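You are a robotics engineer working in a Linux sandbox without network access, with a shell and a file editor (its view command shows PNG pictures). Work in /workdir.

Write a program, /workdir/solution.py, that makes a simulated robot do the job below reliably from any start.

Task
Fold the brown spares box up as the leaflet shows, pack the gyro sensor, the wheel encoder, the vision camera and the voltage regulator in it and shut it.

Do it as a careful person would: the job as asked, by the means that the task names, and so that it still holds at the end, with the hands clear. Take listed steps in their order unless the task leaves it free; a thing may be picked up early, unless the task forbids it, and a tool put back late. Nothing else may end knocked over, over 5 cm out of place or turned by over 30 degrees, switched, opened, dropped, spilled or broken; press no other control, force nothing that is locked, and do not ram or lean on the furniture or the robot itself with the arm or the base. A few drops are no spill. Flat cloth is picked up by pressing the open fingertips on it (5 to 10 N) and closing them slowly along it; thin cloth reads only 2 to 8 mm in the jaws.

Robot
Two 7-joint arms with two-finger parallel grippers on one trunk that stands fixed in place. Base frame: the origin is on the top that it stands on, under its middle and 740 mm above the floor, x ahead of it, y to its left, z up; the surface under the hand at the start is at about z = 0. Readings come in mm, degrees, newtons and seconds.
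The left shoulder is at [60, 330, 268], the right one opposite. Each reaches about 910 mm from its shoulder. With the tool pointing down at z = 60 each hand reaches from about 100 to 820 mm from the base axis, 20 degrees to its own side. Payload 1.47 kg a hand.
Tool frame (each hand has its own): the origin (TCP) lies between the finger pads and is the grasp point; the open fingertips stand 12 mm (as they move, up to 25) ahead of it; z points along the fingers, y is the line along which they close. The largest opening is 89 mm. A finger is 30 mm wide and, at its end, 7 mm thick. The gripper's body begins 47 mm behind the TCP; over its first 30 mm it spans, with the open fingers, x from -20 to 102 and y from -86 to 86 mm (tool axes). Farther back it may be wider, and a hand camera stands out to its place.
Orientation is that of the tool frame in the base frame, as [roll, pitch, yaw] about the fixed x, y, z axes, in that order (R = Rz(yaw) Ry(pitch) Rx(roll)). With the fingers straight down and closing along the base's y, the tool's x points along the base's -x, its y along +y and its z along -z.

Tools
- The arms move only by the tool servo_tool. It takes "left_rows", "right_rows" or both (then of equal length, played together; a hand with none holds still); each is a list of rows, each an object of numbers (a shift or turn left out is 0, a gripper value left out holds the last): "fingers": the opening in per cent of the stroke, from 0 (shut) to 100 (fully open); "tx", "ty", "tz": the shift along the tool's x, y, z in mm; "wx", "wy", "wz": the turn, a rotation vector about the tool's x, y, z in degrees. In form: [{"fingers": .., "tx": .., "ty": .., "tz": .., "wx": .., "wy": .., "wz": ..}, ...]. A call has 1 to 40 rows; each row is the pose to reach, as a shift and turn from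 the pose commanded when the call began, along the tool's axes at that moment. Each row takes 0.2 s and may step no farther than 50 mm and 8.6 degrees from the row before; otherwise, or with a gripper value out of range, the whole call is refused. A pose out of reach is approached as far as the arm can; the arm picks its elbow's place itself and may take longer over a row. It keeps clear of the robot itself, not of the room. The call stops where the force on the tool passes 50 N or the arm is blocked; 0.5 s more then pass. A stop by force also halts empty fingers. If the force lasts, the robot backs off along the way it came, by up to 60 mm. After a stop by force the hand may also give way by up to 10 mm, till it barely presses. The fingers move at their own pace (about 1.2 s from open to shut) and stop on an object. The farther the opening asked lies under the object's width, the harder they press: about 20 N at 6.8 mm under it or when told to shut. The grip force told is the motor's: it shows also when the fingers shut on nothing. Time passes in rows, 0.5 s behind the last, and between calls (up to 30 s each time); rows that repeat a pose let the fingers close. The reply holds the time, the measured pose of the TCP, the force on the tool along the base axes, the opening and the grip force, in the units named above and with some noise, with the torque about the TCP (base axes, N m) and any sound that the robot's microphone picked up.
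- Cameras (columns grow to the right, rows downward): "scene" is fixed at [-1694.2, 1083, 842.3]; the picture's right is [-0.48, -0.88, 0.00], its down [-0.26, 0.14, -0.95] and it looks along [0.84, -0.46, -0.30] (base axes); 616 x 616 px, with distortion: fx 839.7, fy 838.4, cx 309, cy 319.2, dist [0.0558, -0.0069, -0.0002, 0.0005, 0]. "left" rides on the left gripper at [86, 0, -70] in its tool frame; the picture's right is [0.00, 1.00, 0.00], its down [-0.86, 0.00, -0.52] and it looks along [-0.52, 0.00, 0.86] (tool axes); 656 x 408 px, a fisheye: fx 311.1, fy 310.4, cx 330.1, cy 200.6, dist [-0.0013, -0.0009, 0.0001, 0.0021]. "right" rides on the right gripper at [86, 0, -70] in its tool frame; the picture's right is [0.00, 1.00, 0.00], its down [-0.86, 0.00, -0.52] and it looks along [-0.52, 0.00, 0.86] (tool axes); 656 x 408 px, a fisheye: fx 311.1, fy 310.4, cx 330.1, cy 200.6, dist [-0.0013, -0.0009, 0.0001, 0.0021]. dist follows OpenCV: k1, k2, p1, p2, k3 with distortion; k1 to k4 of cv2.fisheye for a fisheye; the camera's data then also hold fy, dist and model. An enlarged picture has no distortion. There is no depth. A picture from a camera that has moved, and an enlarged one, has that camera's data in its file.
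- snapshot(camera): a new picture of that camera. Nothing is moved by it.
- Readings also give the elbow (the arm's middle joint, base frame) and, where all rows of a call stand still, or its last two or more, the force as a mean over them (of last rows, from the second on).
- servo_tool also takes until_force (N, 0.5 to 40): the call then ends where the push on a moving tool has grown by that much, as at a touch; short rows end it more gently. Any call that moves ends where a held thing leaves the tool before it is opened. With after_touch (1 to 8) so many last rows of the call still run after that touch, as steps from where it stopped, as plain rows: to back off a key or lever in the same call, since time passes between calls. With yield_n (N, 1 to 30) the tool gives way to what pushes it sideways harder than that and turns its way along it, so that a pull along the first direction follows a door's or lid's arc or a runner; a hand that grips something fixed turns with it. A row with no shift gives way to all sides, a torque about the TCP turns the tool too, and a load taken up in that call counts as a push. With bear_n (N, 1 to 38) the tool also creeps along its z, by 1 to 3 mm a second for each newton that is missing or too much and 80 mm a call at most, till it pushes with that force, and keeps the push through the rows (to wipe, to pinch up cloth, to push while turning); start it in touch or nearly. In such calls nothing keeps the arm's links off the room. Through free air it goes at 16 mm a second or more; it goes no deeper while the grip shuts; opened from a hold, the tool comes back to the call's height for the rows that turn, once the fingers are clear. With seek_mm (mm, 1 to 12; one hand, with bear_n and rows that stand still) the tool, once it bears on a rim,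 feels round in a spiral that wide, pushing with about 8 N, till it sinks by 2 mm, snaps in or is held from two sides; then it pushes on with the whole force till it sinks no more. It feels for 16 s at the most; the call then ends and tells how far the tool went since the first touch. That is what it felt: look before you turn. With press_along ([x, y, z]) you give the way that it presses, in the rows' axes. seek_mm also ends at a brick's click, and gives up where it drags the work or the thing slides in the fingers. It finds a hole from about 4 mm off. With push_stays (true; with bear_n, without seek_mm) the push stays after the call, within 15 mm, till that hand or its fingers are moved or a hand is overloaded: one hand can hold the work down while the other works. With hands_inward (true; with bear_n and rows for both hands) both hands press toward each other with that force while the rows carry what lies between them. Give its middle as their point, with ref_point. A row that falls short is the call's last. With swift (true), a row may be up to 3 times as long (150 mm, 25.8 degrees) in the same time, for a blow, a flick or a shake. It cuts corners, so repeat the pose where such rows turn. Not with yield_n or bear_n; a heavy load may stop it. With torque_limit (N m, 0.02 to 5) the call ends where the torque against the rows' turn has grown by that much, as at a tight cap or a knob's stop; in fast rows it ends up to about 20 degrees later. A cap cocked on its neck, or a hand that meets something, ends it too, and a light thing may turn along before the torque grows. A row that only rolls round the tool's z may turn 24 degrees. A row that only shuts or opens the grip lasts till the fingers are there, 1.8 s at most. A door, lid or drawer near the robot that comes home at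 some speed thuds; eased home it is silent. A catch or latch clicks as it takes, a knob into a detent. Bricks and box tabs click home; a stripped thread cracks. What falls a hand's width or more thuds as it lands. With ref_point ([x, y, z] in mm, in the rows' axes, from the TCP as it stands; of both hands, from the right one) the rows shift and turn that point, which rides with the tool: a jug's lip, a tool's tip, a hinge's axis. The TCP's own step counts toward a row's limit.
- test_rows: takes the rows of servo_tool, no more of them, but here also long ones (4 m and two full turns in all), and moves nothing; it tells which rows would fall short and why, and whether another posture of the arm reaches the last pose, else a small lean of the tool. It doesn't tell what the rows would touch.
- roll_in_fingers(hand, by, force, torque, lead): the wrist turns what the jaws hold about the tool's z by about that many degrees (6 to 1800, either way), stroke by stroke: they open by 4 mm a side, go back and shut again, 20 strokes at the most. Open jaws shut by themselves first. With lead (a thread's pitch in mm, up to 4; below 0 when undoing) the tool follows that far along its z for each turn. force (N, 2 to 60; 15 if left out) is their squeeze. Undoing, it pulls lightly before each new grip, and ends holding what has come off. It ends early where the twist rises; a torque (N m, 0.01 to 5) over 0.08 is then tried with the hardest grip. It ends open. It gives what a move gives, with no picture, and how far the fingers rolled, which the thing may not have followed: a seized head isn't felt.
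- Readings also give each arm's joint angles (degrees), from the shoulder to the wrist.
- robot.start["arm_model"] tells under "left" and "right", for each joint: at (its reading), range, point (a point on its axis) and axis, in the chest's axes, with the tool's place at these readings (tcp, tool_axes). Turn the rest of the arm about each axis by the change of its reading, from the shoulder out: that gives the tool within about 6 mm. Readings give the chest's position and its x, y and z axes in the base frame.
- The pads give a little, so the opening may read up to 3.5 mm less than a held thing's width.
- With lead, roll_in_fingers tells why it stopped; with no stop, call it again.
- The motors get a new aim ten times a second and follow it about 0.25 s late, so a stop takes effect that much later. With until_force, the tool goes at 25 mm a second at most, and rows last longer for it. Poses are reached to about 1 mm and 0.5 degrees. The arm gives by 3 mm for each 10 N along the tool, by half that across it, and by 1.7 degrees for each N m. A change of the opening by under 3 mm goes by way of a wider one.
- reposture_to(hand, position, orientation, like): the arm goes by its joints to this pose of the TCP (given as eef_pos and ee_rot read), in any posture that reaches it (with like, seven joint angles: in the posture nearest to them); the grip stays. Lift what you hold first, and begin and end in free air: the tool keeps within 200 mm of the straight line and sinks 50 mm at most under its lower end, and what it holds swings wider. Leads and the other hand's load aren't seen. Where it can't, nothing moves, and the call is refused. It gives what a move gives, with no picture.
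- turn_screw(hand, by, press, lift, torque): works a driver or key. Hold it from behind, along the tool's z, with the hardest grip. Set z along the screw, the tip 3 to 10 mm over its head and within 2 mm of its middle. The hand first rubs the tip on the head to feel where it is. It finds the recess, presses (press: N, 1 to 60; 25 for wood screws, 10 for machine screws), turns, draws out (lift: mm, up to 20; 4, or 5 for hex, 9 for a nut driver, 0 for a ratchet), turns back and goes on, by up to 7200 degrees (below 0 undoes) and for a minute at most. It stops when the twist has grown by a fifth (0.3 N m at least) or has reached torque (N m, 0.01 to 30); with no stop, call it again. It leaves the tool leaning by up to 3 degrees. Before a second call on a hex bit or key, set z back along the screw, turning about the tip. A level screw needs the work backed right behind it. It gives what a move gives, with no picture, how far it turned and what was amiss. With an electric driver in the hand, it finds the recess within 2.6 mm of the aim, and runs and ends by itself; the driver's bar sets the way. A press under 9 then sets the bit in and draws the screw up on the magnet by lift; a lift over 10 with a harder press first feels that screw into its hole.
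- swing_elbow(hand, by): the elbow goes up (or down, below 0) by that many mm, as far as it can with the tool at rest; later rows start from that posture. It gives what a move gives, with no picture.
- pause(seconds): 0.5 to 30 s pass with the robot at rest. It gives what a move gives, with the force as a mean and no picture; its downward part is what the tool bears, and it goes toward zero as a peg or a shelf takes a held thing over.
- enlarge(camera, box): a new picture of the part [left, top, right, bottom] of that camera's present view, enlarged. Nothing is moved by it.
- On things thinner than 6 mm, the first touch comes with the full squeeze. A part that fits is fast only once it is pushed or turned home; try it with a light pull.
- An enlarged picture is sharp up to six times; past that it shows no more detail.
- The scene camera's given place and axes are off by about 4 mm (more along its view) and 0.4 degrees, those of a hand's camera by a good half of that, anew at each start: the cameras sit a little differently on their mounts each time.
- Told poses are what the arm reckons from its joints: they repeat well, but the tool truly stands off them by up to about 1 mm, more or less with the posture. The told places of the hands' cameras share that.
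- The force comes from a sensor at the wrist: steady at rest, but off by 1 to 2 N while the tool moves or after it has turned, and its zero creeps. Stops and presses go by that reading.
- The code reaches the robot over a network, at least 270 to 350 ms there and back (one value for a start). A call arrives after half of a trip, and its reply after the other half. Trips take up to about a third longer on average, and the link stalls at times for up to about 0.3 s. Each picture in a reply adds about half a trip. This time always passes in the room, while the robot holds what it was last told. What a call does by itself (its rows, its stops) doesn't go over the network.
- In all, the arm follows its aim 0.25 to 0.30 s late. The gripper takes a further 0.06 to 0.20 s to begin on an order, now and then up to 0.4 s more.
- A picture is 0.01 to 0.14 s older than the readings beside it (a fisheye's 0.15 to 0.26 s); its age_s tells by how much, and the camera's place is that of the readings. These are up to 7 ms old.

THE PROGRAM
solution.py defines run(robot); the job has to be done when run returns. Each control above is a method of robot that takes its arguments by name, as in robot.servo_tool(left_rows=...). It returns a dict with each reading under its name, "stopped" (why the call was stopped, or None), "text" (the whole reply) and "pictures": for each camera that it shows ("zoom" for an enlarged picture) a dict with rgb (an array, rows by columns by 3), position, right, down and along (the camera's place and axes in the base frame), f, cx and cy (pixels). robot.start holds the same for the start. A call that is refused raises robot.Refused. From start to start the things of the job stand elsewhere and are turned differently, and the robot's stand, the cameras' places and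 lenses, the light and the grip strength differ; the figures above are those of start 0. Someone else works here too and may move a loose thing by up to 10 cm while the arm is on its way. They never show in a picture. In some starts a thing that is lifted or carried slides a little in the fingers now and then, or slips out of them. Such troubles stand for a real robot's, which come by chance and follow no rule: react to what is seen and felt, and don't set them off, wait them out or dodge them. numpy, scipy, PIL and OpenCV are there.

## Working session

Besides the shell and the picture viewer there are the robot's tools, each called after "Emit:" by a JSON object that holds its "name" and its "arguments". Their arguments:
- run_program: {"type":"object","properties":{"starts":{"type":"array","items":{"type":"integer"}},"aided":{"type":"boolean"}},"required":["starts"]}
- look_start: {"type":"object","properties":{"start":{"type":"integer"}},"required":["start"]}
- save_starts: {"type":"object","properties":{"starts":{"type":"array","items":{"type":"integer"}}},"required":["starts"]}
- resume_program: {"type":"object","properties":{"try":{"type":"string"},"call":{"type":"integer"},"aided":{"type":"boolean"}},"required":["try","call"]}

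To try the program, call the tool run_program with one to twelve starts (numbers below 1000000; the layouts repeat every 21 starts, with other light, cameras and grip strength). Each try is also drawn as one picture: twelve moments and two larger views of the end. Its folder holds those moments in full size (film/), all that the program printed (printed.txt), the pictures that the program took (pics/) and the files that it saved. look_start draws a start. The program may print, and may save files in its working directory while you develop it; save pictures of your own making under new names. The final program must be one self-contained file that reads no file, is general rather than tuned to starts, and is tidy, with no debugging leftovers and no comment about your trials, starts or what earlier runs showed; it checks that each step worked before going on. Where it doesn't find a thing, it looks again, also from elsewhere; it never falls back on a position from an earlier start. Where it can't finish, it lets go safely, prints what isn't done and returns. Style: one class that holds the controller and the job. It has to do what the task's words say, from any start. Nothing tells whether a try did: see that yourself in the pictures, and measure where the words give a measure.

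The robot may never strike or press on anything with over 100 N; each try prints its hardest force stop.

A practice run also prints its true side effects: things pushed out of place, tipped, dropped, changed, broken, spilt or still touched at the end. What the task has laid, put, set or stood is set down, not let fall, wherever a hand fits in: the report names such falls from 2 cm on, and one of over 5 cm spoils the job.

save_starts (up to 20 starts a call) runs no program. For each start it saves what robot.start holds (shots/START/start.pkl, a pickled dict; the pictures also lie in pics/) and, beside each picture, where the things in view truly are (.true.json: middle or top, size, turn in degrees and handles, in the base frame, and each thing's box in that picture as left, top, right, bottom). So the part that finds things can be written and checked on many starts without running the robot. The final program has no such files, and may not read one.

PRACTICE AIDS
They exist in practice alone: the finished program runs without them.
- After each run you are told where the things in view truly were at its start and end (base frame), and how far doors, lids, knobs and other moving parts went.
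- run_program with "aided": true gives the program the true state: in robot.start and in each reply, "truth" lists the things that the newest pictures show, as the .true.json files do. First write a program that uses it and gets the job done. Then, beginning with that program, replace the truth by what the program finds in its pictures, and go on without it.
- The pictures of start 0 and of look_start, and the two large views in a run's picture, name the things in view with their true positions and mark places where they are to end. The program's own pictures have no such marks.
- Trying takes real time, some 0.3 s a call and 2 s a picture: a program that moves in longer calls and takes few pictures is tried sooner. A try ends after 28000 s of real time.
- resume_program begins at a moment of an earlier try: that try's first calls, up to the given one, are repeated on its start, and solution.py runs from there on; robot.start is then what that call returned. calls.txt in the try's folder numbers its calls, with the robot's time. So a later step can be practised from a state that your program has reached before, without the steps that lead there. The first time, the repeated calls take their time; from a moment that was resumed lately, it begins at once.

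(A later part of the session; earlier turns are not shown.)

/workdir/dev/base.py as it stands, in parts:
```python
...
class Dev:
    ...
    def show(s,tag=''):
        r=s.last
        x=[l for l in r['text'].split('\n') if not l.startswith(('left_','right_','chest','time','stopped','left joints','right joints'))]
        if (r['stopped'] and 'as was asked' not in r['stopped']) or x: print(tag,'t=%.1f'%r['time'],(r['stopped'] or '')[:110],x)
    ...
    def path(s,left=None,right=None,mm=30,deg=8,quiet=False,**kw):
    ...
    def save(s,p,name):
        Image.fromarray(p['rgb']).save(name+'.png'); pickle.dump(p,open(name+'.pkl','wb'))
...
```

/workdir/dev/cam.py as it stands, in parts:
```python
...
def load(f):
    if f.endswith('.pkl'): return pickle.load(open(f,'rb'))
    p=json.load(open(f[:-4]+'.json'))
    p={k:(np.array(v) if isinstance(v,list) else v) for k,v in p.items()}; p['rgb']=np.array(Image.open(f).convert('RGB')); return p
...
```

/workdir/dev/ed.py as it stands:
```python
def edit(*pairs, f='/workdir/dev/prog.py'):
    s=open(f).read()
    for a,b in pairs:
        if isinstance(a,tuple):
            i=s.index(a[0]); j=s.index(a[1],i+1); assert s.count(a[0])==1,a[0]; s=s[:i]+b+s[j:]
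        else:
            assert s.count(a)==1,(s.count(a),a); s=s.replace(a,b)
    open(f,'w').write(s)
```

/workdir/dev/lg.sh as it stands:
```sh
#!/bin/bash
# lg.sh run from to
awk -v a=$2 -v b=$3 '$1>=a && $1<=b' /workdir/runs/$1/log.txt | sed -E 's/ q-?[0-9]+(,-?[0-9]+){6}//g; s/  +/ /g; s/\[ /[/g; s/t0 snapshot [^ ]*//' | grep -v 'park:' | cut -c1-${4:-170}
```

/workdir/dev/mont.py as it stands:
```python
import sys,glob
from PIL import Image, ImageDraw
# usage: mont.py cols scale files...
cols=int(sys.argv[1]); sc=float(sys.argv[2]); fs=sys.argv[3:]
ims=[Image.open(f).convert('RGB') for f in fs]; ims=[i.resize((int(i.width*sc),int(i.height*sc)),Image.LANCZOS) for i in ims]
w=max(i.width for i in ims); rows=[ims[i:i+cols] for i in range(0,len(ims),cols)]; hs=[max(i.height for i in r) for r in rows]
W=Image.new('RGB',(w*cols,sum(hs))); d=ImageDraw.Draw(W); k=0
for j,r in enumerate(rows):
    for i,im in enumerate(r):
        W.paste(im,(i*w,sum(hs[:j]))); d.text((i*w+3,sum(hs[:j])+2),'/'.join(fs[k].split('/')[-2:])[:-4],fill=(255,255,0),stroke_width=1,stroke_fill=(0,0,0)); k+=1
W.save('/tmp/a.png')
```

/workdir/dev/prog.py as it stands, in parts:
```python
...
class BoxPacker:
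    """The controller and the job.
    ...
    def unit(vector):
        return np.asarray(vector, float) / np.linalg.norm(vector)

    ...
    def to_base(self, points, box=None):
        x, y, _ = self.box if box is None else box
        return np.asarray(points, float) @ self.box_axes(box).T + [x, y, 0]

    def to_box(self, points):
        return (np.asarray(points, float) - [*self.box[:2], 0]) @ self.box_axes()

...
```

Emit:
{"name": "run_program", "arguments": {"starts": [22,8,24], "aided": true}}

```text
start 22: the program ran to its end; ended at 866 s after 342 calls; force stops 0; side effects: none; picture: runs/071_start22/film.png
truly, at the start (base frame, mm): brown spares box middle [94.0, -148.0, 2.0], turned -176.0 degrees; gyro sensor middle [-3.0, 162.0, 17.0], turned -100.0 degrees; brown spares box inside top [94.0, -150.0, 3.0], turned -176.0 degrees; wheel encoder middle [69.0, 193.0, 17.0], turned -93.0 degrees; vision camera middle [141.0, 162.0, 18.0], turned -86.0 degrees; voltage regulator middle [213.0, 198.0, 17.0], turned -79.0 degrees; leaflet middle [426.0, -144.0, 133.0], turned -88.0 degrees; brown spares box left front ear middle [201.0, -33.0, 2.0], turned to -0.0 degrees (shut 90.0, open 0.0)
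truly, at the end (base frame, mm): brown spares box middle [201.0, -6.0, 2.0], turned -179.0 degrees; gyro sensor middle [239.0, -39.0, 11.0], turned -89.0 degrees; brown spares box inside top [201.0, -7.0, 3.0], turned -179.0 degrees; wheel encoder middle [163.0, -40.0, 11.0], turned -89.0 degrees; vision camera middle [240.0, 24.0, 12.0], turned -89.0 degrees; voltage regulator middle [161.0, 23.0, 11.0], turned -89.0 degrees; brown spares box wall top middle [200.0, 73.0, 49.0], turned to 84.9 degrees (shut 90.0, open 0.0); brown spares box lid middle [201.0, -13.0, 49.0], turned to 92.6 degrees (shut 90.0, open 0.0); brown spares box lid flap middle [200.0, 65.0, 30.0], turned to 87.0 degrees (shut 90.0, open 0.0); brown spares box inner wall middle [200.0, 69.0, 26.0], turned to 94.2 degrees (shut 90.0, open 0.0); brown spares box front wall middle [199.0, 76.0, 25.0], turned to 89.4 degrees (shut 90.0, open 0.0); brown spares box left front ear middle [262.0, 74.0, 25.0], turned to 89.6 degrees (shut 90.0, open 0.0); brown spares box right lid wing middle [113.0, -11.0, 31.0], turned to 88.3 degrees (shut 90.0, open 0.0); brown spares box left lid wing middle [288.0, -8.0, 31.0], turned to 89.1 degrees (shut 90.0, open 0.0); brown spares box right side middle [109.0, -7.0, 25.0], turned to 89.2 degrees (shut 90.0, open 0.0); brown spares box left side middle [293.0, -4.0, 25.0], turned to 89.2 degrees (shut 90.0, open 0.0)
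truly, parts that move: brown spares box left front ear turns from 90 (shut) to 0 (open) degrees: -0 at the start, -32.3 to 166 on the way, 89.6 at the end; brown spares box left lid wing turns from 90 (shut) to 0 (open) degrees: 0 at the start, 0 to 94.5 on the way, 89.1 at the end; brown spares box left back ear turns from 90 (shut) to 0 (open) degrees: 0 at the start, -32.2 to 166.9 on the way, 89.3 at the end; brown spares box lid turns from 90 (shut) to 0 (open) degrees: 0 at the start, -2 to 92.6 on the way, 92.6 at the end; brown spares box left side turns from 90 (shut) to 0 (open) degrees: 0 at the start, 0 to 148 on the way, 89.2 at the end; brown spares box back wall turns from 90 (shut) to 0 (open) degrees: -0 at the start, -0.2 to 87 on the way, 87 at the end; brown spares box lid flap turns from 90 (shut) to 0 (open) degrees: 0 at the start, -26.4 to 118 on the way, 87 at the end; brown spares box right lid wing turns from 90 (shut) to 0 (open) degrees: 0 at the start, 0 to 95.2 on the way, 88.3 at the end
0 find the blank: call 5 t8 box [  94. -148.    2.] y-176 t0 
1 e blank into reach: call 17 t33 box [ 139. -159.    2.] y-180 t0 
2 ld the far side up: call 44 t102 box [ 140. -157.    2.] y180 t0 LBE=-14 LS=87 LFE=-14
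3 move the box: call 53 t122 box [ 200. -129.    2.] y-180 t0 
4 d the near side up: call 80 t191 box [ 196. -131.    2.] y-180 t0 RBE=-12
5 e far front ear in: call 96 t231 box [ 200. -128.    2.] y-180 t0 LS=81 RS=86 RFE=-12
6  near front ear in: call 112 t272 box [ 221. -137.    2.] y179 t0 LFE=89 RS=81
7 se the front strip: call 131 t322 box [ 218. -139.    2.] y180 t0 RFE=89
8 he far back ear in: call 149 t372 box [204. -10.   2.] y180 t0 LBE=89 FW=22 WT=12 IW=8
9 e near back ear in: call 167 t418 box [223.  -6.   2.] y180 t0 LS=87
10 ock the front wall: call 203 t505 box [ 198. -124.    2.] y-180 t0 LS=89 RBE=89 RS=87
11 aise the back wall: call 216 t547 box [203.   4.   2.] y180 t0 RS=89 RFE=90 FW=89 WT=86 IW=95
12 fold the far wing: call 226 t591 box [181.   4.   2.] y180 t0 LF=-26 LLW=90
13 fold the near wing: call 236 t636 box [205.   4.   2.] y180 t0 RLW=89
14 fold the flap: call 248 t671 box [205.   4.   2.] y180 t0 BW=13
15 move the box: call 252 t678 box [215. -85.   2.] y180 t0 LF=68
16 ck the gyro sensor: call 270 t712 box [215. -85.   2.] y180 t0 L=32
17  the wheel encoder: call 285 t741 box [215. -85.   2.] y180 t0 
18  the vision camera: call 300 t768 box [215. -85.   2.] y180 t0 
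19  voltage regulator: call 315 t794 box [215. -85.   2.] y180 t0 
20 shut the lid: call 342 t866 box [201.  -6.   2.] y-179 t0 LF=87 L=93

start 8: the program ran to its end; ended at 299 s after 124 calls; force stops 1, the hardest at 50 N; side effects: spares box is still touched; picture: runs/071_start8/film.png
truly, at the start (base frame, mm): brown spares box middle [173.0, -165.0, 2.0], turned 2.0 degrees; gyro sensor middle [203.0, -462.0, 17.0], turned 80.0 degrees; brown spares box inside top [173.0, -163.0, 3.0], turned 2.0 degrees; wheel encoder middle [131.0, -492.0, 17.0], turned 87.0 degrees; vision camera middle [59.0, -462.0, 18.0], turned 94.0 degrees; voltage regulator middle [-13.0, -498.0, 17.0], turned 101.0 degrees; brown spares box right back ear middle [284.0, -56.0, 2.0], turned to 0.0 degrees (shut 90.0, open 0.0); brown spares box right side middle [288.0, -160.0, 2.0], turned to 0.0 degrees (shut 90.0, open 0.0); brown spares box right lid wing middle [270.0, 47.0, 2.0], turned to 0.0 degrees (shut 90.0, open 0.0); brown spares box right front ear middle [292.0, -268.0, 2.0], turned to -0.0 degrees (shut 90.0, open 0.0); spares board middle [95.0, -480.0, 5.0], turned 90.0 degrees; brown spares box back wall middle [169.0, -59.0, 2.0], turned to -0.0 degrees (shut 90.0, open 0.0); brown spares box lid middle [165.0, 40.0, 2.0], turned to 0.0 degrees (shut 90.0, open 0.0); brown spares box front wall middle [177.0, -270.0, 2.0], turned to -0.0 degrees (shut 90.0, open 0.0)
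truly, at the end (base frame, mm): brown spares box middle [223.0, 137.0, 2.0], turned 1.0 degrees; gyro sensor middle [203.0, -462.0, 17.0], turned 80.0 degrees; brown spares box inside top [223.0, 139.0, 3.0], turned 1.0 degrees; wheel encoder middle [131.0, -492.0, 17.0], turned 87.0 degrees; vision camera middle [59.0, -462.0, 18.0], turned 94.0 degrees; voltage regulator middle [-13.0, -498.0, 17.0], turned 101.0 degrees; brown spares box inner wall middle [225.0, -21.0, 2.0], turned to -0.0 degrees (shut 90.0, open 0.0); brown spares box wall top middle [225.0, 5.0, 2.0], turned to -0.0 degrees (shut 90.0, open 0.0); brown spares box right side middle [319.0, 138.0, 25.0], turned to 78.9 degrees (shut 90.0, open 0.0); brown spares box front wall middle [224.0, 32.0, 2.0], turned to 0.4 degrees (shut 90.0, open 0.0); brown spares box right front ear middle [291.0, 59.0, 30.0], turned to 88.5 degrees (shut 90.0, open 0.0); brown spares box left front ear middle [158.0, 58.0, 29.0], turned to 90.1 degrees (shut 90.0, open 0.0); brown spares box right back ear middle [322.0, 243.0, 24.0], turned to -11.1 degrees (shut 90.0, open 0.0); brown spares box back wall middle [221.0, 242.0, 2.0], turned to 0.0 degrees (shut 90.0, open 0.0); brown spares box left side middle [128.0, 136.0, 25.0], turned to 80.7 degrees (shut 90.0, open 0.0); brown spares box left back ear middle [120.0, 240.0, 24.0], turned to -13.1 degrees (shut 90.0, open 0.0)
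truly, parts that move: brown spares box right back ear turns from 90 (shut) to 0 (open) degrees: 0 at the start, -27.9 to 0.1 on the way, -11.1 at the end; brown spares box right side turns from 90 (shut) to 0 (open) degrees: 0 at the start, 0 to 146.9 on the way, 78.9 at the end; brown spares box right lid wing turns from 90 (shut) to 0 (open) degrees: 0 at the start, 0 to 0.3 on the way, 0.2 at the end; brown spares box right front ear turns from 90 (shut) to 0 (open) degrees: -0 at the start, -27.9 to 165.5 on the way, 88.5 at the end; brown spares box back wall turns from 90 (shut) to 0 (open) degrees: -0 at the start, -0.3 to 0.3 on the way, 0 at the end; brown spares box lid turns from 90 (shut) to 0 (open) degrees: 0 at the start, -0.2 to 0.3 on the way, 0 at the end; brown spares box front wall turns from 90 (shut) to 0 (open) degrees: -0 at the start, -0 to 0.4 on the way, 0.4 at the end; brown spares box inner wall turns from 90 (shut) to 0 (open) degrees: 0 at the start, 0 to 0 on the way, -0 at the end
0 find the blank: call 5 t6 box [ 173. -165.    2.] y2 t0 
1 e blank into reach: call 16 t30 box [ 139. -160.    2.] y2 t0 
2 ld the far side up: call 43 t100 box [ 140. -156.    2.] y2 t0 RFE=-11 RS=86 RBE=-11
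3 move the box: call 53 t126 box [200. 127.   2.] y0 t0 
4 d the near side up: call 80 t196 box [196. 129.   2.] y0 t0 LBE=-13 LS=86
5 e far front ear in: call 96 t236 box [202. 128.   2.] y0 t0 RFE=89 RS=79 LFE=-13
6  near front ear in: call 112 t277 box [223. 137.   2.] y1 t0 LS=81
  !! ease the front strip: stopped in row 13 (right hand): the force on the tool passed its limit at 50 N (the readings are from after the stop); the commanded pose is now the measured one [814, 434, 331, 188, 181, 133]
124  box [223. 137.   2.] y1 t0 {'RFE': 88.6, 'RS': 78.9, 'RBE': -11.2, 'LBE': -13.1, 'LS': 80.7, 'LFE': 90.1}

start 24: the program ran to its end; ended at 1000 s after 381 calls; force stops 0; side effects: none; picture: runs/071_start24/film.png
truly, at the start (base frame, mm): brown spares box middle [96.0, -153.0, 2.0], turned -9.0 degrees; gyro sensor middle [203.0, -462.0, 17.0], turned 80.0 degrees; brown spares box inside top [96.0, -151.0, 3.0], turned -9.0 degrees; wheel encoder middle [131.0, -493.0, 17.0], turned 87.0 degrees; vision camera middle [59.0, -462.0, 18.0], turned 94.0 degrees; voltage regulator middle [-13.0, -498.0, 17.0], turned 101.0 degrees; brown spares box right lid wing middle [232.0, 37.0, 2.0], turned to 0.0 degrees (shut 90.0, open 0.0); brown spares box right back ear middle [226.0, -67.0, 2.0], turned to 0.0 degrees (shut 90.0, open 0.0); brown spares box right side middle [210.0, -171.0, 2.0], turned to 0.0 degrees (shut 90.0, open 0.0); spares board middle [95.0, -480.0, 5.0], turned 90.0 degrees
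truly, at the end (base frame, mm): brown spares box middle [199.0, 5.0, 2.0], turned -1.0 degrees; gyro sensor middle [238.0, 37.0, 11.0], turned 90.0 degrees; brown spares box inside top [199.0, 7.0, 3.0], turned -1.0 degrees; voltage regulator middle [158.0, -23.0, 11.0], turned 90.0 degrees; brown spares box wall top middle [198.0, -73.0, 49.0], turned to 86.0 degrees (shut 90.0, open 0.0); brown spares box lid middle [199.0, 12.0, 48.0], turned to 92.7 degrees (shut 90.0, open 0.0); brown spares box lid flap middle [198.0, -65.0, 29.0], turned to 86.9 degrees (shut 90.0, open 0.0); brown spares box inner wall middle [198.0, -69.0, 26.0], turned to 93.1 degrees (shut 90.0, open 0.0); brown spares box front wall middle [198.0, -77.0, 25.0], turned to 89.4 degrees (shut 90.0, open 0.0); brown spares box right lid wing middle [286.0, 8.0, 30.0], turned to 90.0 degrees (shut 90.0, open 0.0); brown spares box left lid wing middle [111.0, 10.0, 30.0], turned to 88.2 degrees (shut 90.0, open 0.0); brown spares box right side middle [291.0, 4.0, 25.0], turned to 89.2 degrees (shut 90.0, open 0.0); brown spares box left side middle [107.0, 6.0, 25.0], turned to 89.2 degrees (shut 90.0, open 0.0); brown spares box back wall middle [200.0, 88.0, 25.0], turned to 87.3 degrees (shut 90.0, open 0.0); brown spares box right back ear middle [265.0, 83.0, 25.0], turned to 89.4 degrees (shut 90.0, open 0.0); brown spares box left back ear middle [134.0, 84.0, 25.0], turned to 89.4 degrees (shut 90.0, open 0.0)
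truly, parts that move: brown spares box right lid wing turns from 90 (shut) to 0 (open) degrees: 0 at the start, -0.2 to 94 on the way, 90 at the end; brown spares box right back ear turns from 90 (shut) to 0 (open) degrees: 0 at the start, -30.2 to 166.9 on the way, 89.4 at the end; brown spares box right side turns from 90 (shut) to 0 (open) degrees: 0 at the start, 0 to 147.5 on the way, 89.2 at the end; brown spares box right front ear turns from 90 (shut) to 0 (open) degrees: -0 at the start, -30.2 to 167.7 on the way, 89.6 at the end; brown spares box wall top turns from 90 (shut) to 0 (open) degrees: -0 at the start, -0 to 98 on the way, 86 at the end; brown spares box inner wall turns from 90 (shut) to 0 (open) degrees: 0 at the start, 0 to 108.8 on the way, 93.1 at the end; brown spares box front wall turns from 90 (shut) to 0 (open) degrees: -0 at the start, -0 to 90.6 on the way, 89.4 at the end; brown spares box lid flap turns from 90 (shut) to 0 (open) degrees: 0 at the start, -27.1 to 118.5 on the way, 86.9 at the end
0 find the blank: call 5 t6 box [  96. -153.    2.] y-9 t0 
1 e blank into reach: call 25 t44 box [ 143. -160.    2.] y-8 t0 
2 ld the far side up: call 52 t114 box [ 145. -157.    2.] y-8 t0 RFE=-12 RS=86 RBE=-12
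3 move the box: call 61 t138 box [201. 128.   2.] y0 t0 
4 d the near side up: call 88 t207 box [197. 130.   2.] y0 t0 LBE=-14 LS=87
5 e far front ear in: call 104 t248 box [199. 128.   2.] y0 t0 RFE=90 RS=80 LFE=-14
6  near front ear in: call 120 t289 box [223. 136.   2.] y2 t0 LS=81
7 se the front strip: call 137 t332 box [220. 138.   2.] y1 t0 LFE=92
8 he far back ear in: call 155 t382 box [204.  10.   2.] y1 t0 RBE=89 FW=20 WT=16 IW=5
9 e near back ear in: call 173 t428 box [224.   6.   2.] y-1 t0 RS=87 LFE=88
10 ock the front wall: call 207 t513 box [201. 124.   2.] y0 t0 RS=89 LBE=92 LS=88 WT=88
11 aise the back wall: call 220 t555 box [202.  -3.   3.] y0 t1 LS=89 LFE=90 FW=89 IW=93 L=45
12 fold the far wing: call 230 t598 box [180.  -3.   2.] y0 t0 LF=-27 RLW=91
13 fold the near wing: call 240 t644 box [205.  -5.   2.] y0 t0 LLW=88
14 fold the flap: call 252 t680 box [205.  -5.   2.] y0 t0 LF=67 BW=14
15 move the box: call 256 t687 box [215.  84.   2.] y0 t0 
16 ck the gyro sensor: call 274 t731 box [215.  84.   2.] y0 t0 L=31
17  the wheel encoder: call 289 t766 box [215.  84.   2.] y0 t0 
18  the vision camera: call 337 t885 box [215.  84.   2.] y0 t0 
19  voltage regulator: call 354 t928 box [215.  84.   2.] y0 t0 
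20 shut the lid: call 381 t1000 box [199.   5.   2.] y-1 t0 WT=86 L=93 LF=87
```

```bash
cd /workdir; dev/lg.sh 071_start8 116 122 150; echo; dev/lg.sh 071_start24 290 325 150 | grep -v test_rows | cut -c1-140; for r in 071_start22 071_start24 070_start4 070_start1 067_start16; do grep lift_edge runs/$r/log.txt | sed -E 's/ q-?[0-9]+(,-?[0-9]+){6}//g; s/  +/ /g; s/lift_edge:([0-9]+)\/([a-z]*)[^ ]*/\2/' | cut -c1-80; done
```

```text
116 t286 press:258/hold_for_front:428/ease_front_strip:433 l [44.8 -0.7 5.1] F[-0.4 -0.5 -0.2] w0.0 g22
117 t289 press:261/hold_for_front:428/ease_front_strip:433 l [45.4 -0.8 4.1] F[-1.1 2.5 6.9] w0.0 g22
118 t291 press:263/hold_for_front:428/ease_front_strip:433 l [45.5 -1.3 3.3] F[-3.2 0.3 34.8] w0.0 g22
119 t293 press:266/hold_for_front:428/ease_front_strip:433 l [45.5 -1.4 3.2] F[3. 5.7 33.6] w0.0 g22
120  right box [223. 136. 1.] y1 t0
121 t297 lift_edge:331/ease_front_strip:434 r [1.2 -158. 1.1] F[0.4 -2.9 2. ] w45.2 g1 STOP stopped in row 13 (right hand): the force on the tool pass
122  box [223. 137. 2.] y1 t0

291 t776 carry_part:666/pack:692 r [-157.5 -545.1 62.9] F[-0.1 0.1 -0.1] w51.4 g0
292  right box [215. 84. 2.] y0 t0
293 t778 carry_part:671/pack:692 r [-156.3 -545.8 37.6] F[-0.5 0.1 -0.6] w51.4 g0
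294 t780 carry_part:672/pack:692 r [-156.1 -545.6 15.5] F[-0.2 -0.1 0.1] w51.4 g0
295 t782 carry_part:675/pack:692 r [-156.1 -545.7 15.5] F[0. -0.2 0.1] w24.8 g0
296 t790 carry_part:677/pack:692 r [38.4 -29.1 65.7] F[0. 0.1 -0.1] w24.8 g0
297  right box [215. 84. 2.] y0 t0 vision[99. -515. 18. 96. 0.]
298 t793 carry_part:679/pack:692 r [38.7 -29.3 34.2] F[0. -0.2 0. ] w24.8 g0
299 t795 carry_part:680/pack:692 r [39.1 -29.7 17. ] F[0. 0. 0.2] w24.8 g0
300 t797 carry_part:681/pack:692 r [39.3 -29.6 10. ] F[0.1 -0.2 0. ] w24.8 g0
301 t799 carry_part:683/pack:692 r [39.3 -29.5 10.1] F[0.1 0.1 -0.2] w43.7 g0
302 t801 rise:198/carry_part:684/pack:692 r [38.8 -30. 112.4] F[0.2 0. -0.4] w43.7 g0
303 t807 search_parts:704/pack:690 r [-31.6 -629.4 247.6] F[0.1 0.1 -0.3] w88.4 g0
304  right box [215. 84. 2.] y0 t0
305 t812 search_parts:706/pack:690 r [22.3 -237.3 244.8] F[0.1 0. 0. ] w88.4 g0
307 t819 carry_part:666/pack:692 r [-115.4 -598.8 60.6] F[0.1 0.2 -0.2] w51.4 g0
308  right box [215. 84. 2.] y0 t0
309 t821 carry_part:671/pack:692 r [-116. -599. 35.4] F[-0.2 -0.1 0.2] w51.4 g0
310 t823 carry_part:672/pack:692 r [-115.8 -598.5 13.1] F[-0.1 -0.2 0. ] w51.4 g0
311 t825 carry_part:675/pack:692 r [-115.7 -598.4 13.1] F[-0.2 0.2 0.3] w34.0 g24
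312 t828 carry_part:677/pack:692 r [12.3 -495.9 61.3] F[0. -0.1 0. ] w24.4 g0 STOP stopped in row 11 (right hand): the held thing left the t
313 t833 carry_part:677/pack:692 r [40.5 -29.7 60.5] F[0. -0.1 -0.1] w24.4 g0
314  right box [215. 84. 2.] y0 t0 vision[165. -489. 18. 118. 0.]
315 t836 carry_part:679/pack:692 r [40.4 -29.8 29.3] F[0.1 -0.3 -0.2] w24.4 g0
316 t838 carry_part:680/pack:692 r [40.2 -30. 12.2] F[-0.2 0.1 0.2] w24.4 g0
317 t840 carry_part:681/pack:692 r [40.3 -29.8 5.8] F[-0.2 -0.8 2.2] w24.4 g0
318 t842 carry_part:683/pack:692 r [40.6 -29.5 4.8] F[0.1 0.2 -0.3] w43.7 g0
319 t844 rise:198/carry_part:684/pack:692 r [40.5 -29.2 110.4] F[0.2 -0.1 -0.1] w43.7 g0
320 t850 search_parts:704/pack:690 r [-30.1 -629.8 247.7] F[0.2 0.2 -0.1] w88.4 g0
321  right box [215. 84. 2.] y0 t0
322 t855 search_parts:706/pack:690 r [22.6 -238.2 245.7] F[0. 0.2 -0.3] w88.4 g0
324 t861 carry_part:666/pack:692 r [-49.6 -572.9 61.5] F[0.1 0.2 -0.3] w51.4 g0
325  right box [215. 84. 2.] y0 t0
26 t55 fold r [117.3 -21.7 0.8] F[11.1 3.2 10.2] w41.5 g6
27 t57 fold r [110.4 -21.8 24. ] F[14.5 2. 3.8] w42.0 g7
62 t144 fold l [-117.1 -1.4 0.9] F[-5.4 -1.4 8.8] w42.0 g6
63 t146 fold l [-111.6 -2. 20.1] F[-9. 2.7 -3.2] w42.5 g6
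121 t292 ease l [ 1.6 -158.3 0.6] F[ 3.5 -12. 17.8] w42.8 g9
122 t296 ease l [ 0.7 -129.7 45. ] F[ 5. 2.4 -4.8] w40.0 g0
123 t299 ease l [ 1.6 -156.3 0.7] F[ 4.9 -8.5 14.9] w42.5 g6
124 t303 ease l [ 0.8 -130.8 43.6] F[ 4.7 -1.7 -3. ] w40.8 g1
34 t66 fold r [117. 23.3 1. ] F[11. -3.4 8.9] w42.9 g6
35 t68 fold r [110.3 23.5 24. ] F[12.9 -0.3 2. ] w42.2 g7
70 t160 fold r [-117. -1. 1.5] F[-8.2 -1.7 11.4] w41.4 g5
71 t162 fold r [-111.5 -1.6 21. ] F[-12.4 0.9 0.4] w42.2 g6
129 t309 ease r [ 0.7 -158.1 0.7] F[ -1.9 -17. 25.7] w43.7 g11
130 t312 ease r [ -1.2 -133.7 44.7] F[-2.3 -6.4 4.8] w40.7 g4
25 t52 fold r [116.6 -22. 1.2] F[6.8 1.1 9.3] w41.6 g4
26 t55 fold r [109.6 -22.4 24. ] F[13.2 1.7 3.4] w42.0 g8
59 t135 fold l [-117. -0.4 1. ] F[-7.8 -1.3 11.6] w41.6 g5
60 t137 fold l [-111.2 -1.2 20.9] F[-11.2 2.3 0.2] w42.0 g6
118 t283 ease l [ 1.2 -157.9 0.6] F[ -1.9 -16.6 26.4] w43.6 g11
119 t287 ease l [ 1. -129.8 45. ] F[ 0.4 0.5 -0.5] w39.6 g0
120 t290 ease l [ 1.8 -156.3 0.6] F[ -0.2 -14.6 26. ] w43.2 g9
121 t294 ease l [ 0.4 -129.8 44.6] F[ 0.1 -4.1 1.5] w40.8 g2
26 t54 fold r [117.3 -22. 0.8] F[11.3 4.3 10.6] w41.6 g6
27 t57 fold r [110.2 -22. 23.5] F[14.2 3.5 3.1] w41.9 g7
60 t136 fold l [-116.9 -0.6 1.3] F[-9. -2. 11.4] w41.9 g5
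61 t138 fold l [-111.2 -1.6 21.1] F[-11.5 1.4 0.1] w41.9 g6
119 t285 ease l [ 1.4 -158.4 0.4] F[ 0.3 -18.4 22.5] w43.5 g11
120 t288 ease l [ -0.7 -133. 44.5] F[-2.6 -7.5 4.8] w40.8 g4
26 t56 fold r [117.6 -21.6 0.8] F[7.1 2.2 7.7] w42.0 g4
27 t59 fold r [110.6 -21.5 23.3] F[9.8 0.4 0. ] w42.4 g5
60 t143 fold l [-117.6 -1.2 1.4] F[-9.8 -3.9 14. ] w42.4 g6
61 t146 fold l [-112.4 -2.7 20.8] F[-11.3 0.9 -0.1] w42.4 g5
119 t297 ease l [ 1.2 -157.1 0.6] F[ 0.3 -15.9 24.2] w44.4 g9
120 t301 ease l [ -0.7 -132.1 45.1] F[-1.7 -5.9 3.9] w41.6 g3
```

```bash
cd /workdir; ls shots/0/pics; python dev/mont.py 6 0.33 $(for s in $(seq 0 20); do ls shots/$s/pics/*right.png; done)
```

```text
000_left.json
000_left.png
000_left.true.json
000_right.json
000_right.png
000_right.true.json
000_scene.json
000_scene.png
000_scene.true.json
```

View /tmp/a.png

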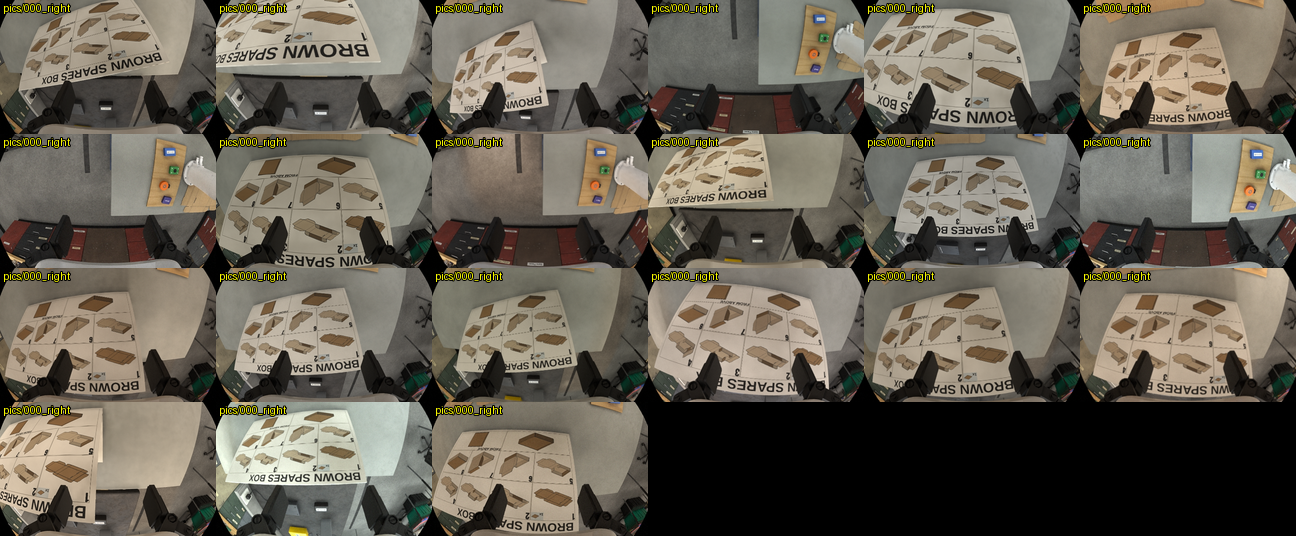

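```bash
cd /workdir; R=runs/071_start22; python dev/mont.py 6 0.36 $(grep snapshot $R/log.txt | grep -v scene | awk -v r=$R '{printf "%s/v%03d.png ", r, $1}'); grep snapshot $R/log.txt | grep -v scene | awk '{print $1,$4,$5}' | sed -E 's/:[0-9]+//g; s/locate\///' | tr '\n' ';'
```

```text
3 survey right;4 survey left;7 drag_blank left;13 drag_blank left;20 fold_side left;25 fold_side right;46 pinch/pinch_side/carry_by_far_side right;56 fold_side right;61 fold_side left;82 pinch/pinch_side/fold_ear left;98 pinch/pinch_side/fold_ear left;115 hold_for_front/ease_front_strip right;120 hold_for_front/ease_front_strip left;133 pinch/pinch_side/fold_ear right;151 pinch/pinch_side/fold_ear right;169 pinch/pinch_side/carry_by_far_side/fold_front right;178 hold_for_front/fold_front right;183 hold_for_front/fold_front left;205 pinch/hold_front_wall/raise_lid left;219 fold_wing right;229 fold_wing right;254 see_parts/search_parts/pack left;258 see_parts/carry_part/pack left;263 carry_part/pack left;269 see_parts/pack left;273 see_parts/carry_part/pack left;278 carry_part/pack left;284 see_parts/pack left;288 see_parts/carry_part/pack left;293 carry_part/pack left;299 see_parts/pack left;303 see_parts/carry_part/pack left;308 carry_part/pack left;314 see_parts/pack left;317 pinch/hold_front_wall/shut_lid left;
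```

View /tmp/a.png

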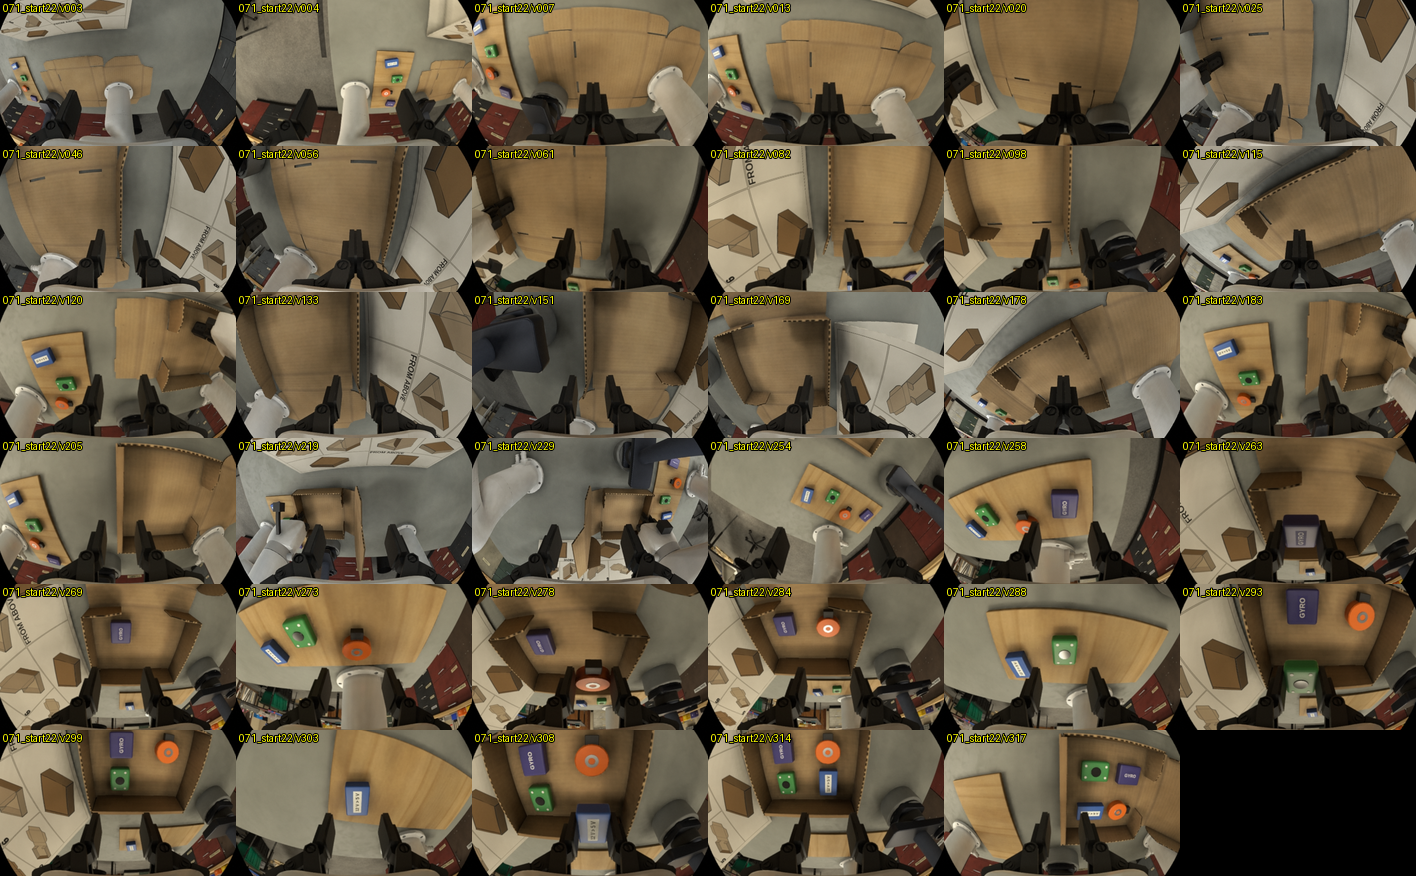

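```bash
cd /workdir/dev; cp prog.py prog_071.py; python - <<'E'
from ed import edit
edit(("from scipy.ndimage import map_coordinates\nfrom scipy.optimize import least_squares\n","from scipy.ndimage import gaussian_filter1d, map_coordinates\nfrom scipy.optimize import least_squares\nfrom scipy.spatial import ConvexHull\n"),
("""        self.box = np.zeros(3)
""","""        self.mounts = {hand: np.zeros(6) for hand in self.SHOULDERS}
        self.greys = {}
        self.panels = self.cut_blank()
        self.bends = dict.fromkeys(self.panels, 0.0)
        self.box = np.zeros(3)
"""),
("    # ------------------------------------------------------------------ holding and moving the box\n",'''    # ------------------------------------------------------------------ seeing the box

    @staticmethod
    def cut_blank():
        """The panels as they lie flat: name -> (parent, the crease's nearest point to the middle, outline)."""

        def across(*corners):
            return [*corners, *((-u, v) for u, v in corners[::-1])]

        panels = {
            'base': (None, (0, 1), across((91.5, -81.5), (91.5, 81.5))),
            'front wall': ('base', (0, -81.5), across((93, -81.5), (93, -128.5))),
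            'wall top': ('front wall', (0, -128.5), across((88.5, -128.5), (88.5, -135.5))),
            'inner wall': ('wall top', (0, -135.5), across((86, -135.5), (86, -181.5))),
            'back wall': ('base', (0, 81.5), across((93, 81.5), (93, 128.5))),
            'lid': ('back wall', (0, 128.5), across((88, 128.5), (88, 281.5))),
            'flap': ('lid', (0, 281.5), across((82.5, 281.5), (70, 319.5)))}
        for side, word in ((1, 'far '), (-1, 'near ')):
            for name, parent, crease, outline in (
                    ('side', 'base', (91.5, 0), [(91.5, -80), (138, -80), (138, 80), (91.5, 80)]),
                    ('front ear', word + 'side', (0, -78.4),
                     [(95, -78.4), (136, -78.4), (136, -118.4), (126, -138.4), (95, -138.4)]),
                    ('back ear', word + 'side', (0, 78.4), [(95, 78.4), (136, 78.4), (136, 112), (126, 132), (95, 132)]),
                    ('wing', 'lid', (86.5, 0), [(86.5, 134), (95, 135), (103, 141), (111, 150), (125.7, 176),
                                                (125.7, 259), (86.5, 274.5)])):
                panels[word + name] = parent, np.multiply(crease, (side, 1)), np.multiply(outline, (side, 1))
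        return panels

    def fold_model(self, bends):
        """For each panel, the matrix that takes its points from where they lie flat to where they stand."""
        frames = {None: np.eye(4)}
        for (name, (parent, crease, _)), angle in zip(self.panels.items(), bends):
            out, up = self.unit([*crease, 0]), np.array([0, 0, 1])
            frame = np.eye(4)
            frame[:3, :3] += ((cos(angle) - 1) * (np.outer(out, out) + np.outer(up, up))
                              + sin(angle) * (np.outer(up, out) - np.outer(out, up)))
            frame[:3, 3] = (np.eye(3) - frame[:3, :3]) @ [*crease, self.HALF_CARD]
            frames[name] = frames[parent] @ frame
        return np.array([frames[name][:3] for name in self.panels])

    def picture(self, hand):
        """A picture of a hand's camera, rid of its colour cast; `brown` is high on card and zero on grey."""
        picture = dict(self.robot.snapshot(camera=hand)['pictures'][hand], hand=hand)
        rgb = picture['rgb'] + 2.0
        grey = self.greys.setdefault(hand, np.median((rgb / rgb[..., 1:2])[rgb[..., 1] > 50], axis=0))
        rgb /= grey
        return dict(picture, rgb=rgb, brown=rgb[..., 0] - rgb[..., 2], light=(rgb[..., 0] + rgb[..., 2]) / 2 + 8,
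                    axes=np.array([picture['right'], picture['down'], picture['along']]))

    def eye(self, picture):
        return picture['position'] + self.mounts[picture['hand']][:3] @ picture['axes']

    def project(self, picture, points, mount=None):
        """The pixels (column, row) at which points of the base frame show."""
        mount = self.mounts[picture['hand']] if mount is None else mount
        local = (points - picture['position']) @ picture['axes'].T - mount[:3]
        local = local @ Rotation.from_rotvec(mount[3:], degrees=True).as_matrix()
        radius = np.linalg.norm(local[..., :2], axis=-1, keepdims=True) + 1e-9
        angle = np.minimum(np.arctan2(radius, local[..., 2:]), 1.5)
        angle = angle * np.polyval([*picture['dist'][::-1], 1], angle ** 2)
        return local[..., :2] / radius * angle * [picture['f'], picture['fy']] + [picture['cx'], picture['cy']]

    @staticmethod
    def sample(image, pixels):
        return map_coordinates(image, [pixels[..., 1], pixels[..., 0]], order=1, cval=np.nan)

    def silhouette(self, picture):
        """Points on the box's outline as the camera should see it: their panels, their flat places, the way out."""
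        frames, eye = self.fold_model(self.bends.values()), self.to_box(self.eye(picture))
        rows, solids = [], []
        for index, (_, _, outline) in enumerate(self.panels.values()):
            faces = np.array([[(*corner, z, 1) for corner in outline] for z in (0, 3)])
            solids.append(ConvexHull(np.vstack(faces) @ frames[index].T).equations)
            for start, end in zip(np.vstack(faces), np.vstack(np.roll(faces, 1, axis=1))):
                shares = np.linspace(0, 1, 2 + int(np.linalg.norm(end - start) / 4))[1:-1]
                rows += [(index, start + (end - start) * share, end - start) for share in shares]
        panel, flat, along = map(np.array, zip(*rows))
        rays = np.einsum('nij,nj->ni', frames[panel], flat) - eye
        out = np.cross(rays, np.einsum('nij,nj->ni', frames[panel], along))
        out /= np.linalg.norm(out, axis=1, keepdims=True)
        beside = rays + np.reshape([0.1, 2, 5, -0.1, -2, -5], (2, 3, 1, 1)) * out
        free = np.ones((2, len(rays)), bool)
        for solid in solids:
            slope = beside @ solid[:, :3].T + 1e-9
            depth = -(solid @ [*eye, 1]) / slope
            hit = np.where(slope < 0, depth, 0).max(axis=-1) < np.where(slope > 0, depth, np.inf).min(axis=-1)
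            free &= ~hit.any(axis=1)
        keep = free[0] != free[1]
        return panel[keep], flat[keep], np.where(free[0, :, None], out, -out)[keep]

    def find_edges(self, picture, reach):
        """Match the outline with steps from card to background, `reach` mm from it at most.

        Returns the matched points (panels, flat places, pixels, mm outward per pixel) and how many were in plain view.
        """
        panel, flat, out = self.silhouette(picture)
        points = np.einsum('nij,nj->ni', self.fold_model(self.bends.values())[panel], flat)
        pixels = self.project(picture, self.to_base(points))
        normal = self.project(picture, self.to_base(points + out)) - pixels
        scale = np.linalg.norm(normal, axis=1, keepdims=True) + 1e-9
        normal /= scale
        offsets = np.arange(-40, 40, 0.25)
        lines = pixels[:, None] + normal[:, None] * offsets[:, None]
        fall = -gaussian_filter1d(self.sample(picture['brown'], lines), 4, axis=1, order=1)
        fall = np.nan_to_num(fall) * np.exp(-(offsets / (reach * scale + 1)) ** 4)
        found = pixels + normal * offsets[fall.argmax(axis=1), None]
        brown, light = (self.sample(picture[layer], found + normal * [[[-3]], [[3]]]) for layer in ('brown', 'light'))
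        tint = brown / light
        good = (tint[0] > self.CARD_TINT) & (tint[1] < 0.5 * tint[0]) & (light[1] > 0.35 * light[0])
        plain = self.sample(picture['light'], pixels + 3 * normal) > 0.4 * np.median(picture['light'][:250])
        return (panel[good], flat[good], found[good], (normal / scale)[good]), (plain | good).sum()

    def fit_box(self, pictures, reaches, slack=(30, 4), calibrate=False):
        """Fit the box's place and bends, and on request the cameras' mounts, to the outline in the pictures.

        `slack` tells how far place and bends may be off. Returns the share of the outline that was met.
        """
        count = 3 + len(self.bends)
        state = prior = np.r_[self.box, list(self.bends.values()), self.mounts['left'], self.mounts['right']]
        spread = np.r_[slack[0], slack[0], slack[0] / 2, np.where(prior[3:count], slack[1], 0),
                       np.tile(np.repeat([2.5, 0.3], 3), 2) * calibrate]
        free = spread > 0

        def misses(shift):
            trial = prior.copy()
            trial[free] += shift * spread[free]
            frames, mounts = self.fold_model(trial[3:count]), dict(zip(self.mounts, trial[count:].reshape(2, 6)))
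            errors = []
            for picture, ((panel, flat, found, normal), _) in zip(pictures, edges):
                points = self.to_base(np.einsum('nij,nj->ni', frames[panel], flat), trial[:3])
                errors.append(((self.project(picture, points, mounts[picture['hand']]) - found) * normal).sum(axis=1))
            return np.concatenate(errors)

        def costs(shift):
            errors = misses(shift)
            return np.r_[errors / np.sqrt(1 + (3 * errors / reach) ** 2), shift]

        best = np.zeros(free.sum())
        for reach in reaches:
            edges = [self.find_edges(picture, reach) for picture in pictures]
            best = least_squares(costs, best, max_nfev=12).x
            state = prior.copy()
            state[free] += best * spread[free]
            self.box, self.bends = state[:3], dict(zip(self.panels, state[3:count]))
            self.mounts = dict(zip(self.mounts, state[count:].reshape(2, 6)))
        return (np.abs(misses(best)) < 1.5).sum() / max(30, sum(plain for _, plain in edges))

    def search_box(self, pictures, lid_sides):
        """Find the box roughly, anywhere before the robot: where its outline has card inside and none outside."""
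        grid = np.mgrid[0:330:10, -300:301:10, 0:1].reshape(3, -1).T
        panel, flat, out = self.silhouette(dict(pictures[0], position=self.to_base([0, 0, 3000])))
        points = np.einsum('nij,nj->ni', self.fold_model(self.bends.values())[panel], flat)
        probes = (points + out * [[[-12]], [[12]]])[:, ::5]
        masks = [1.0 * (picture['brown'] > self.CARD_TINT * picture['light']) for picture in pictures]
        trials = []
        for self.lid_side in lid_sides:
            for yaw in range(-35, 36, 5):
                places, score = self.to_base(probes, (0, 0, yaw))[:, None] + grid[:, None], 0
                for picture, mask in zip(pictures, masks):
                    inside, outside = self.sample(mask, self.project(picture, places))
                    score = score + np.nansum(inside - outside, axis=1)
                trials.append((score.max(), self.lid_side, *grid[score.argmax(), :2], yaw))
        _, self.lid_side, *box = max(trials)
        self.box = np.array(box, float)

    # ------------------------------------------------------------------ holding and moving the box
'''),
("    # Length, width and height of the parts","    CARD_TINT = 0.27\n\n    # Length, width and height of the parts"))
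E
cat > vt.py <<'E'
# offline vision tools
import sys,glob,pickle,time,re,numpy as np,cv2
from PIL import Image
import prog
np.set_printoptions(precision=1,suppress=True,linewidth=200)
class Rb:
    def __init__(s): s.start={h+k:v for h in('left','right') for k,v in(('_ee_rot',[180,0,0]),('_eef_pos',[0,0,0]))}
    def snapshot(s,camera): return {'pictures':{camera:s.p}}
def job(): return prog.BoxPacker(Rb())
def pic(j,f):
    p=pickle.load(open(f,'rb')); j.robot.p=p; return j.picture(p['hand']) if p['hand']!='scene' else p
def tbox(p):
    for t in p['truth'] or []:
        if t['name']=='brown spares box': return np.array([*t['centre'][:2],(t['yaw']+90)%180-90]),(1 if abs(t['yaw'])<90 else -1)
    return None,None
def tbends(p,side):
    o={}
    for t in p['truth'] or []:
        if 'now' in t:
            n=t['name'][17:].replace('lid wing','wing').replace('lid flap','flap').replace('left','far' if side<0 else 'near').replace('right','near' if side<0 else 'far'); o[n]=t['now']
    return o
def draw(j,p,s=2,reach=3):
    im=cv2.resize(np.clip(p['rgb'],0,255).astype(np.uint8),None,fx=s,fy=s,interpolation=cv2.INTER_CUBIC)
    panel,flat,out=j.silhouette(p); P=np.einsum('nij,nj->ni',j.fold_model(j.bends.values())[panel],flat)
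    for q in j.project(p,j.to_base(P)): cv2.circle(im,tuple(int(round(v)) for v in (q+.5)*s-.5),1,(255,0,0),-1)
    for q in j.find_edges(p,reach)[0][2]: cv2.circle(im,tuple(int(round(v)) for v in (q+.5)*s-.5),1,(0,255,0),-1)
    return im
E
cat > /tmp/t1.py <<'E'
import sys; sys.path.insert(0,'/workdir/dev')
from vt import *
for R in ('071_start22','071_start8','071_start24','070_start4','070_start1','067_start16','063_start9'):
    j=job(); P=[pic(j,f'/workdir/runs/{R}/v00{k}.pkl') for k in (3,4,7)]
    t=time.time(); j.search_box(P[:2],(1,-1)); print(R,tbox(P[0]),j.box,j.lid_side,'%.1fs'%(time.time()-t),end=' ')
    t=time.time(); q=j.fit_box(P,(14,6,3),calibrate=True); print(j.box,'%.2f %.1fs'%(q,time.time()-t),j.mounts['left'],j.greys['left']*100,j.greys['right']*100)
    if R=='071_start22': Image.fromarray(draw(j,P[2])).save('/tmp/a.png')
E
python /tmp/t1.py
```

```text
071_start22 (array([  94., -148.,    4.]), -1) [ 100. -150.    5.] -1 3.5s [  94.6 -149.4    4.1] 0.75 1.0s [-0.8  2.3  2.4 -0.2 -0.2 -0.1] [107.  100.   83.8] [101.  100.   90.4]
071_start8 (array([ 173., -165.,    2.]), 1) [ 170. -160.    0.] 1 3.6s [ 173.9 -160.1    2.1] 0.83 1.0s [ 0.2  0.4 -3.3 -0.3  0.1 -0. ] [107.4 100.   92. ] [108.5 100.   89.8]
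071_start24 (array([  96., -153.,   -9.]), 1) [ 100. -140.  -10.] 1 3.7s [  98.3 -150.7   -8.8] 0.79 1.0s [ 0.3  1.2 -3.8 -0.   0.1 -0. ] [103.9 100.   93.5] [107.3 100.   92.2]
070_start4 (array([ 109., -148.,   -2.]), -1) [ 110. -150.    0.] -1 3.5s [ 111.  -148.8   -1.9] 0.74 1.1s [-1.8 -1.2 -0.5  0.3  0.   0. ] [102.5 100.   92.1] [ 99.2 100.   93.6]
070_start1 (array([  94., -148.,    4.]), -1) [ 100. -150.    5.] -1 3.9s [  96.5 -149.5    4.1] 0.73 1.0s [-2.  -0.5 -0.8 -0.4 -0.1  0. ] [102.2 100.   94.2] [101. 100.  92.]
067_start16 (array([ 165., -144.,   13.]), -1) [ 170. -150.   15.] -1 4.7s [ 166.3 -146.5   12.8] 0.80 1.5s [-0.2 -1.9 -3.1 -0.   0.1 -0. ] [108.1 100.   90.4] [104.1 100.   89.7]
063_start9 (array([  41., -158.,   -3.]), -1) [  40. -160.   -5.] -1 4.8s [  40.5 -158.6   -3. ] 0.69 1.6s [-0.1  1.6  4.9 -0.   0.1 -0.2] [110.  100.   89.1] [104.4 100.   86.2]
```

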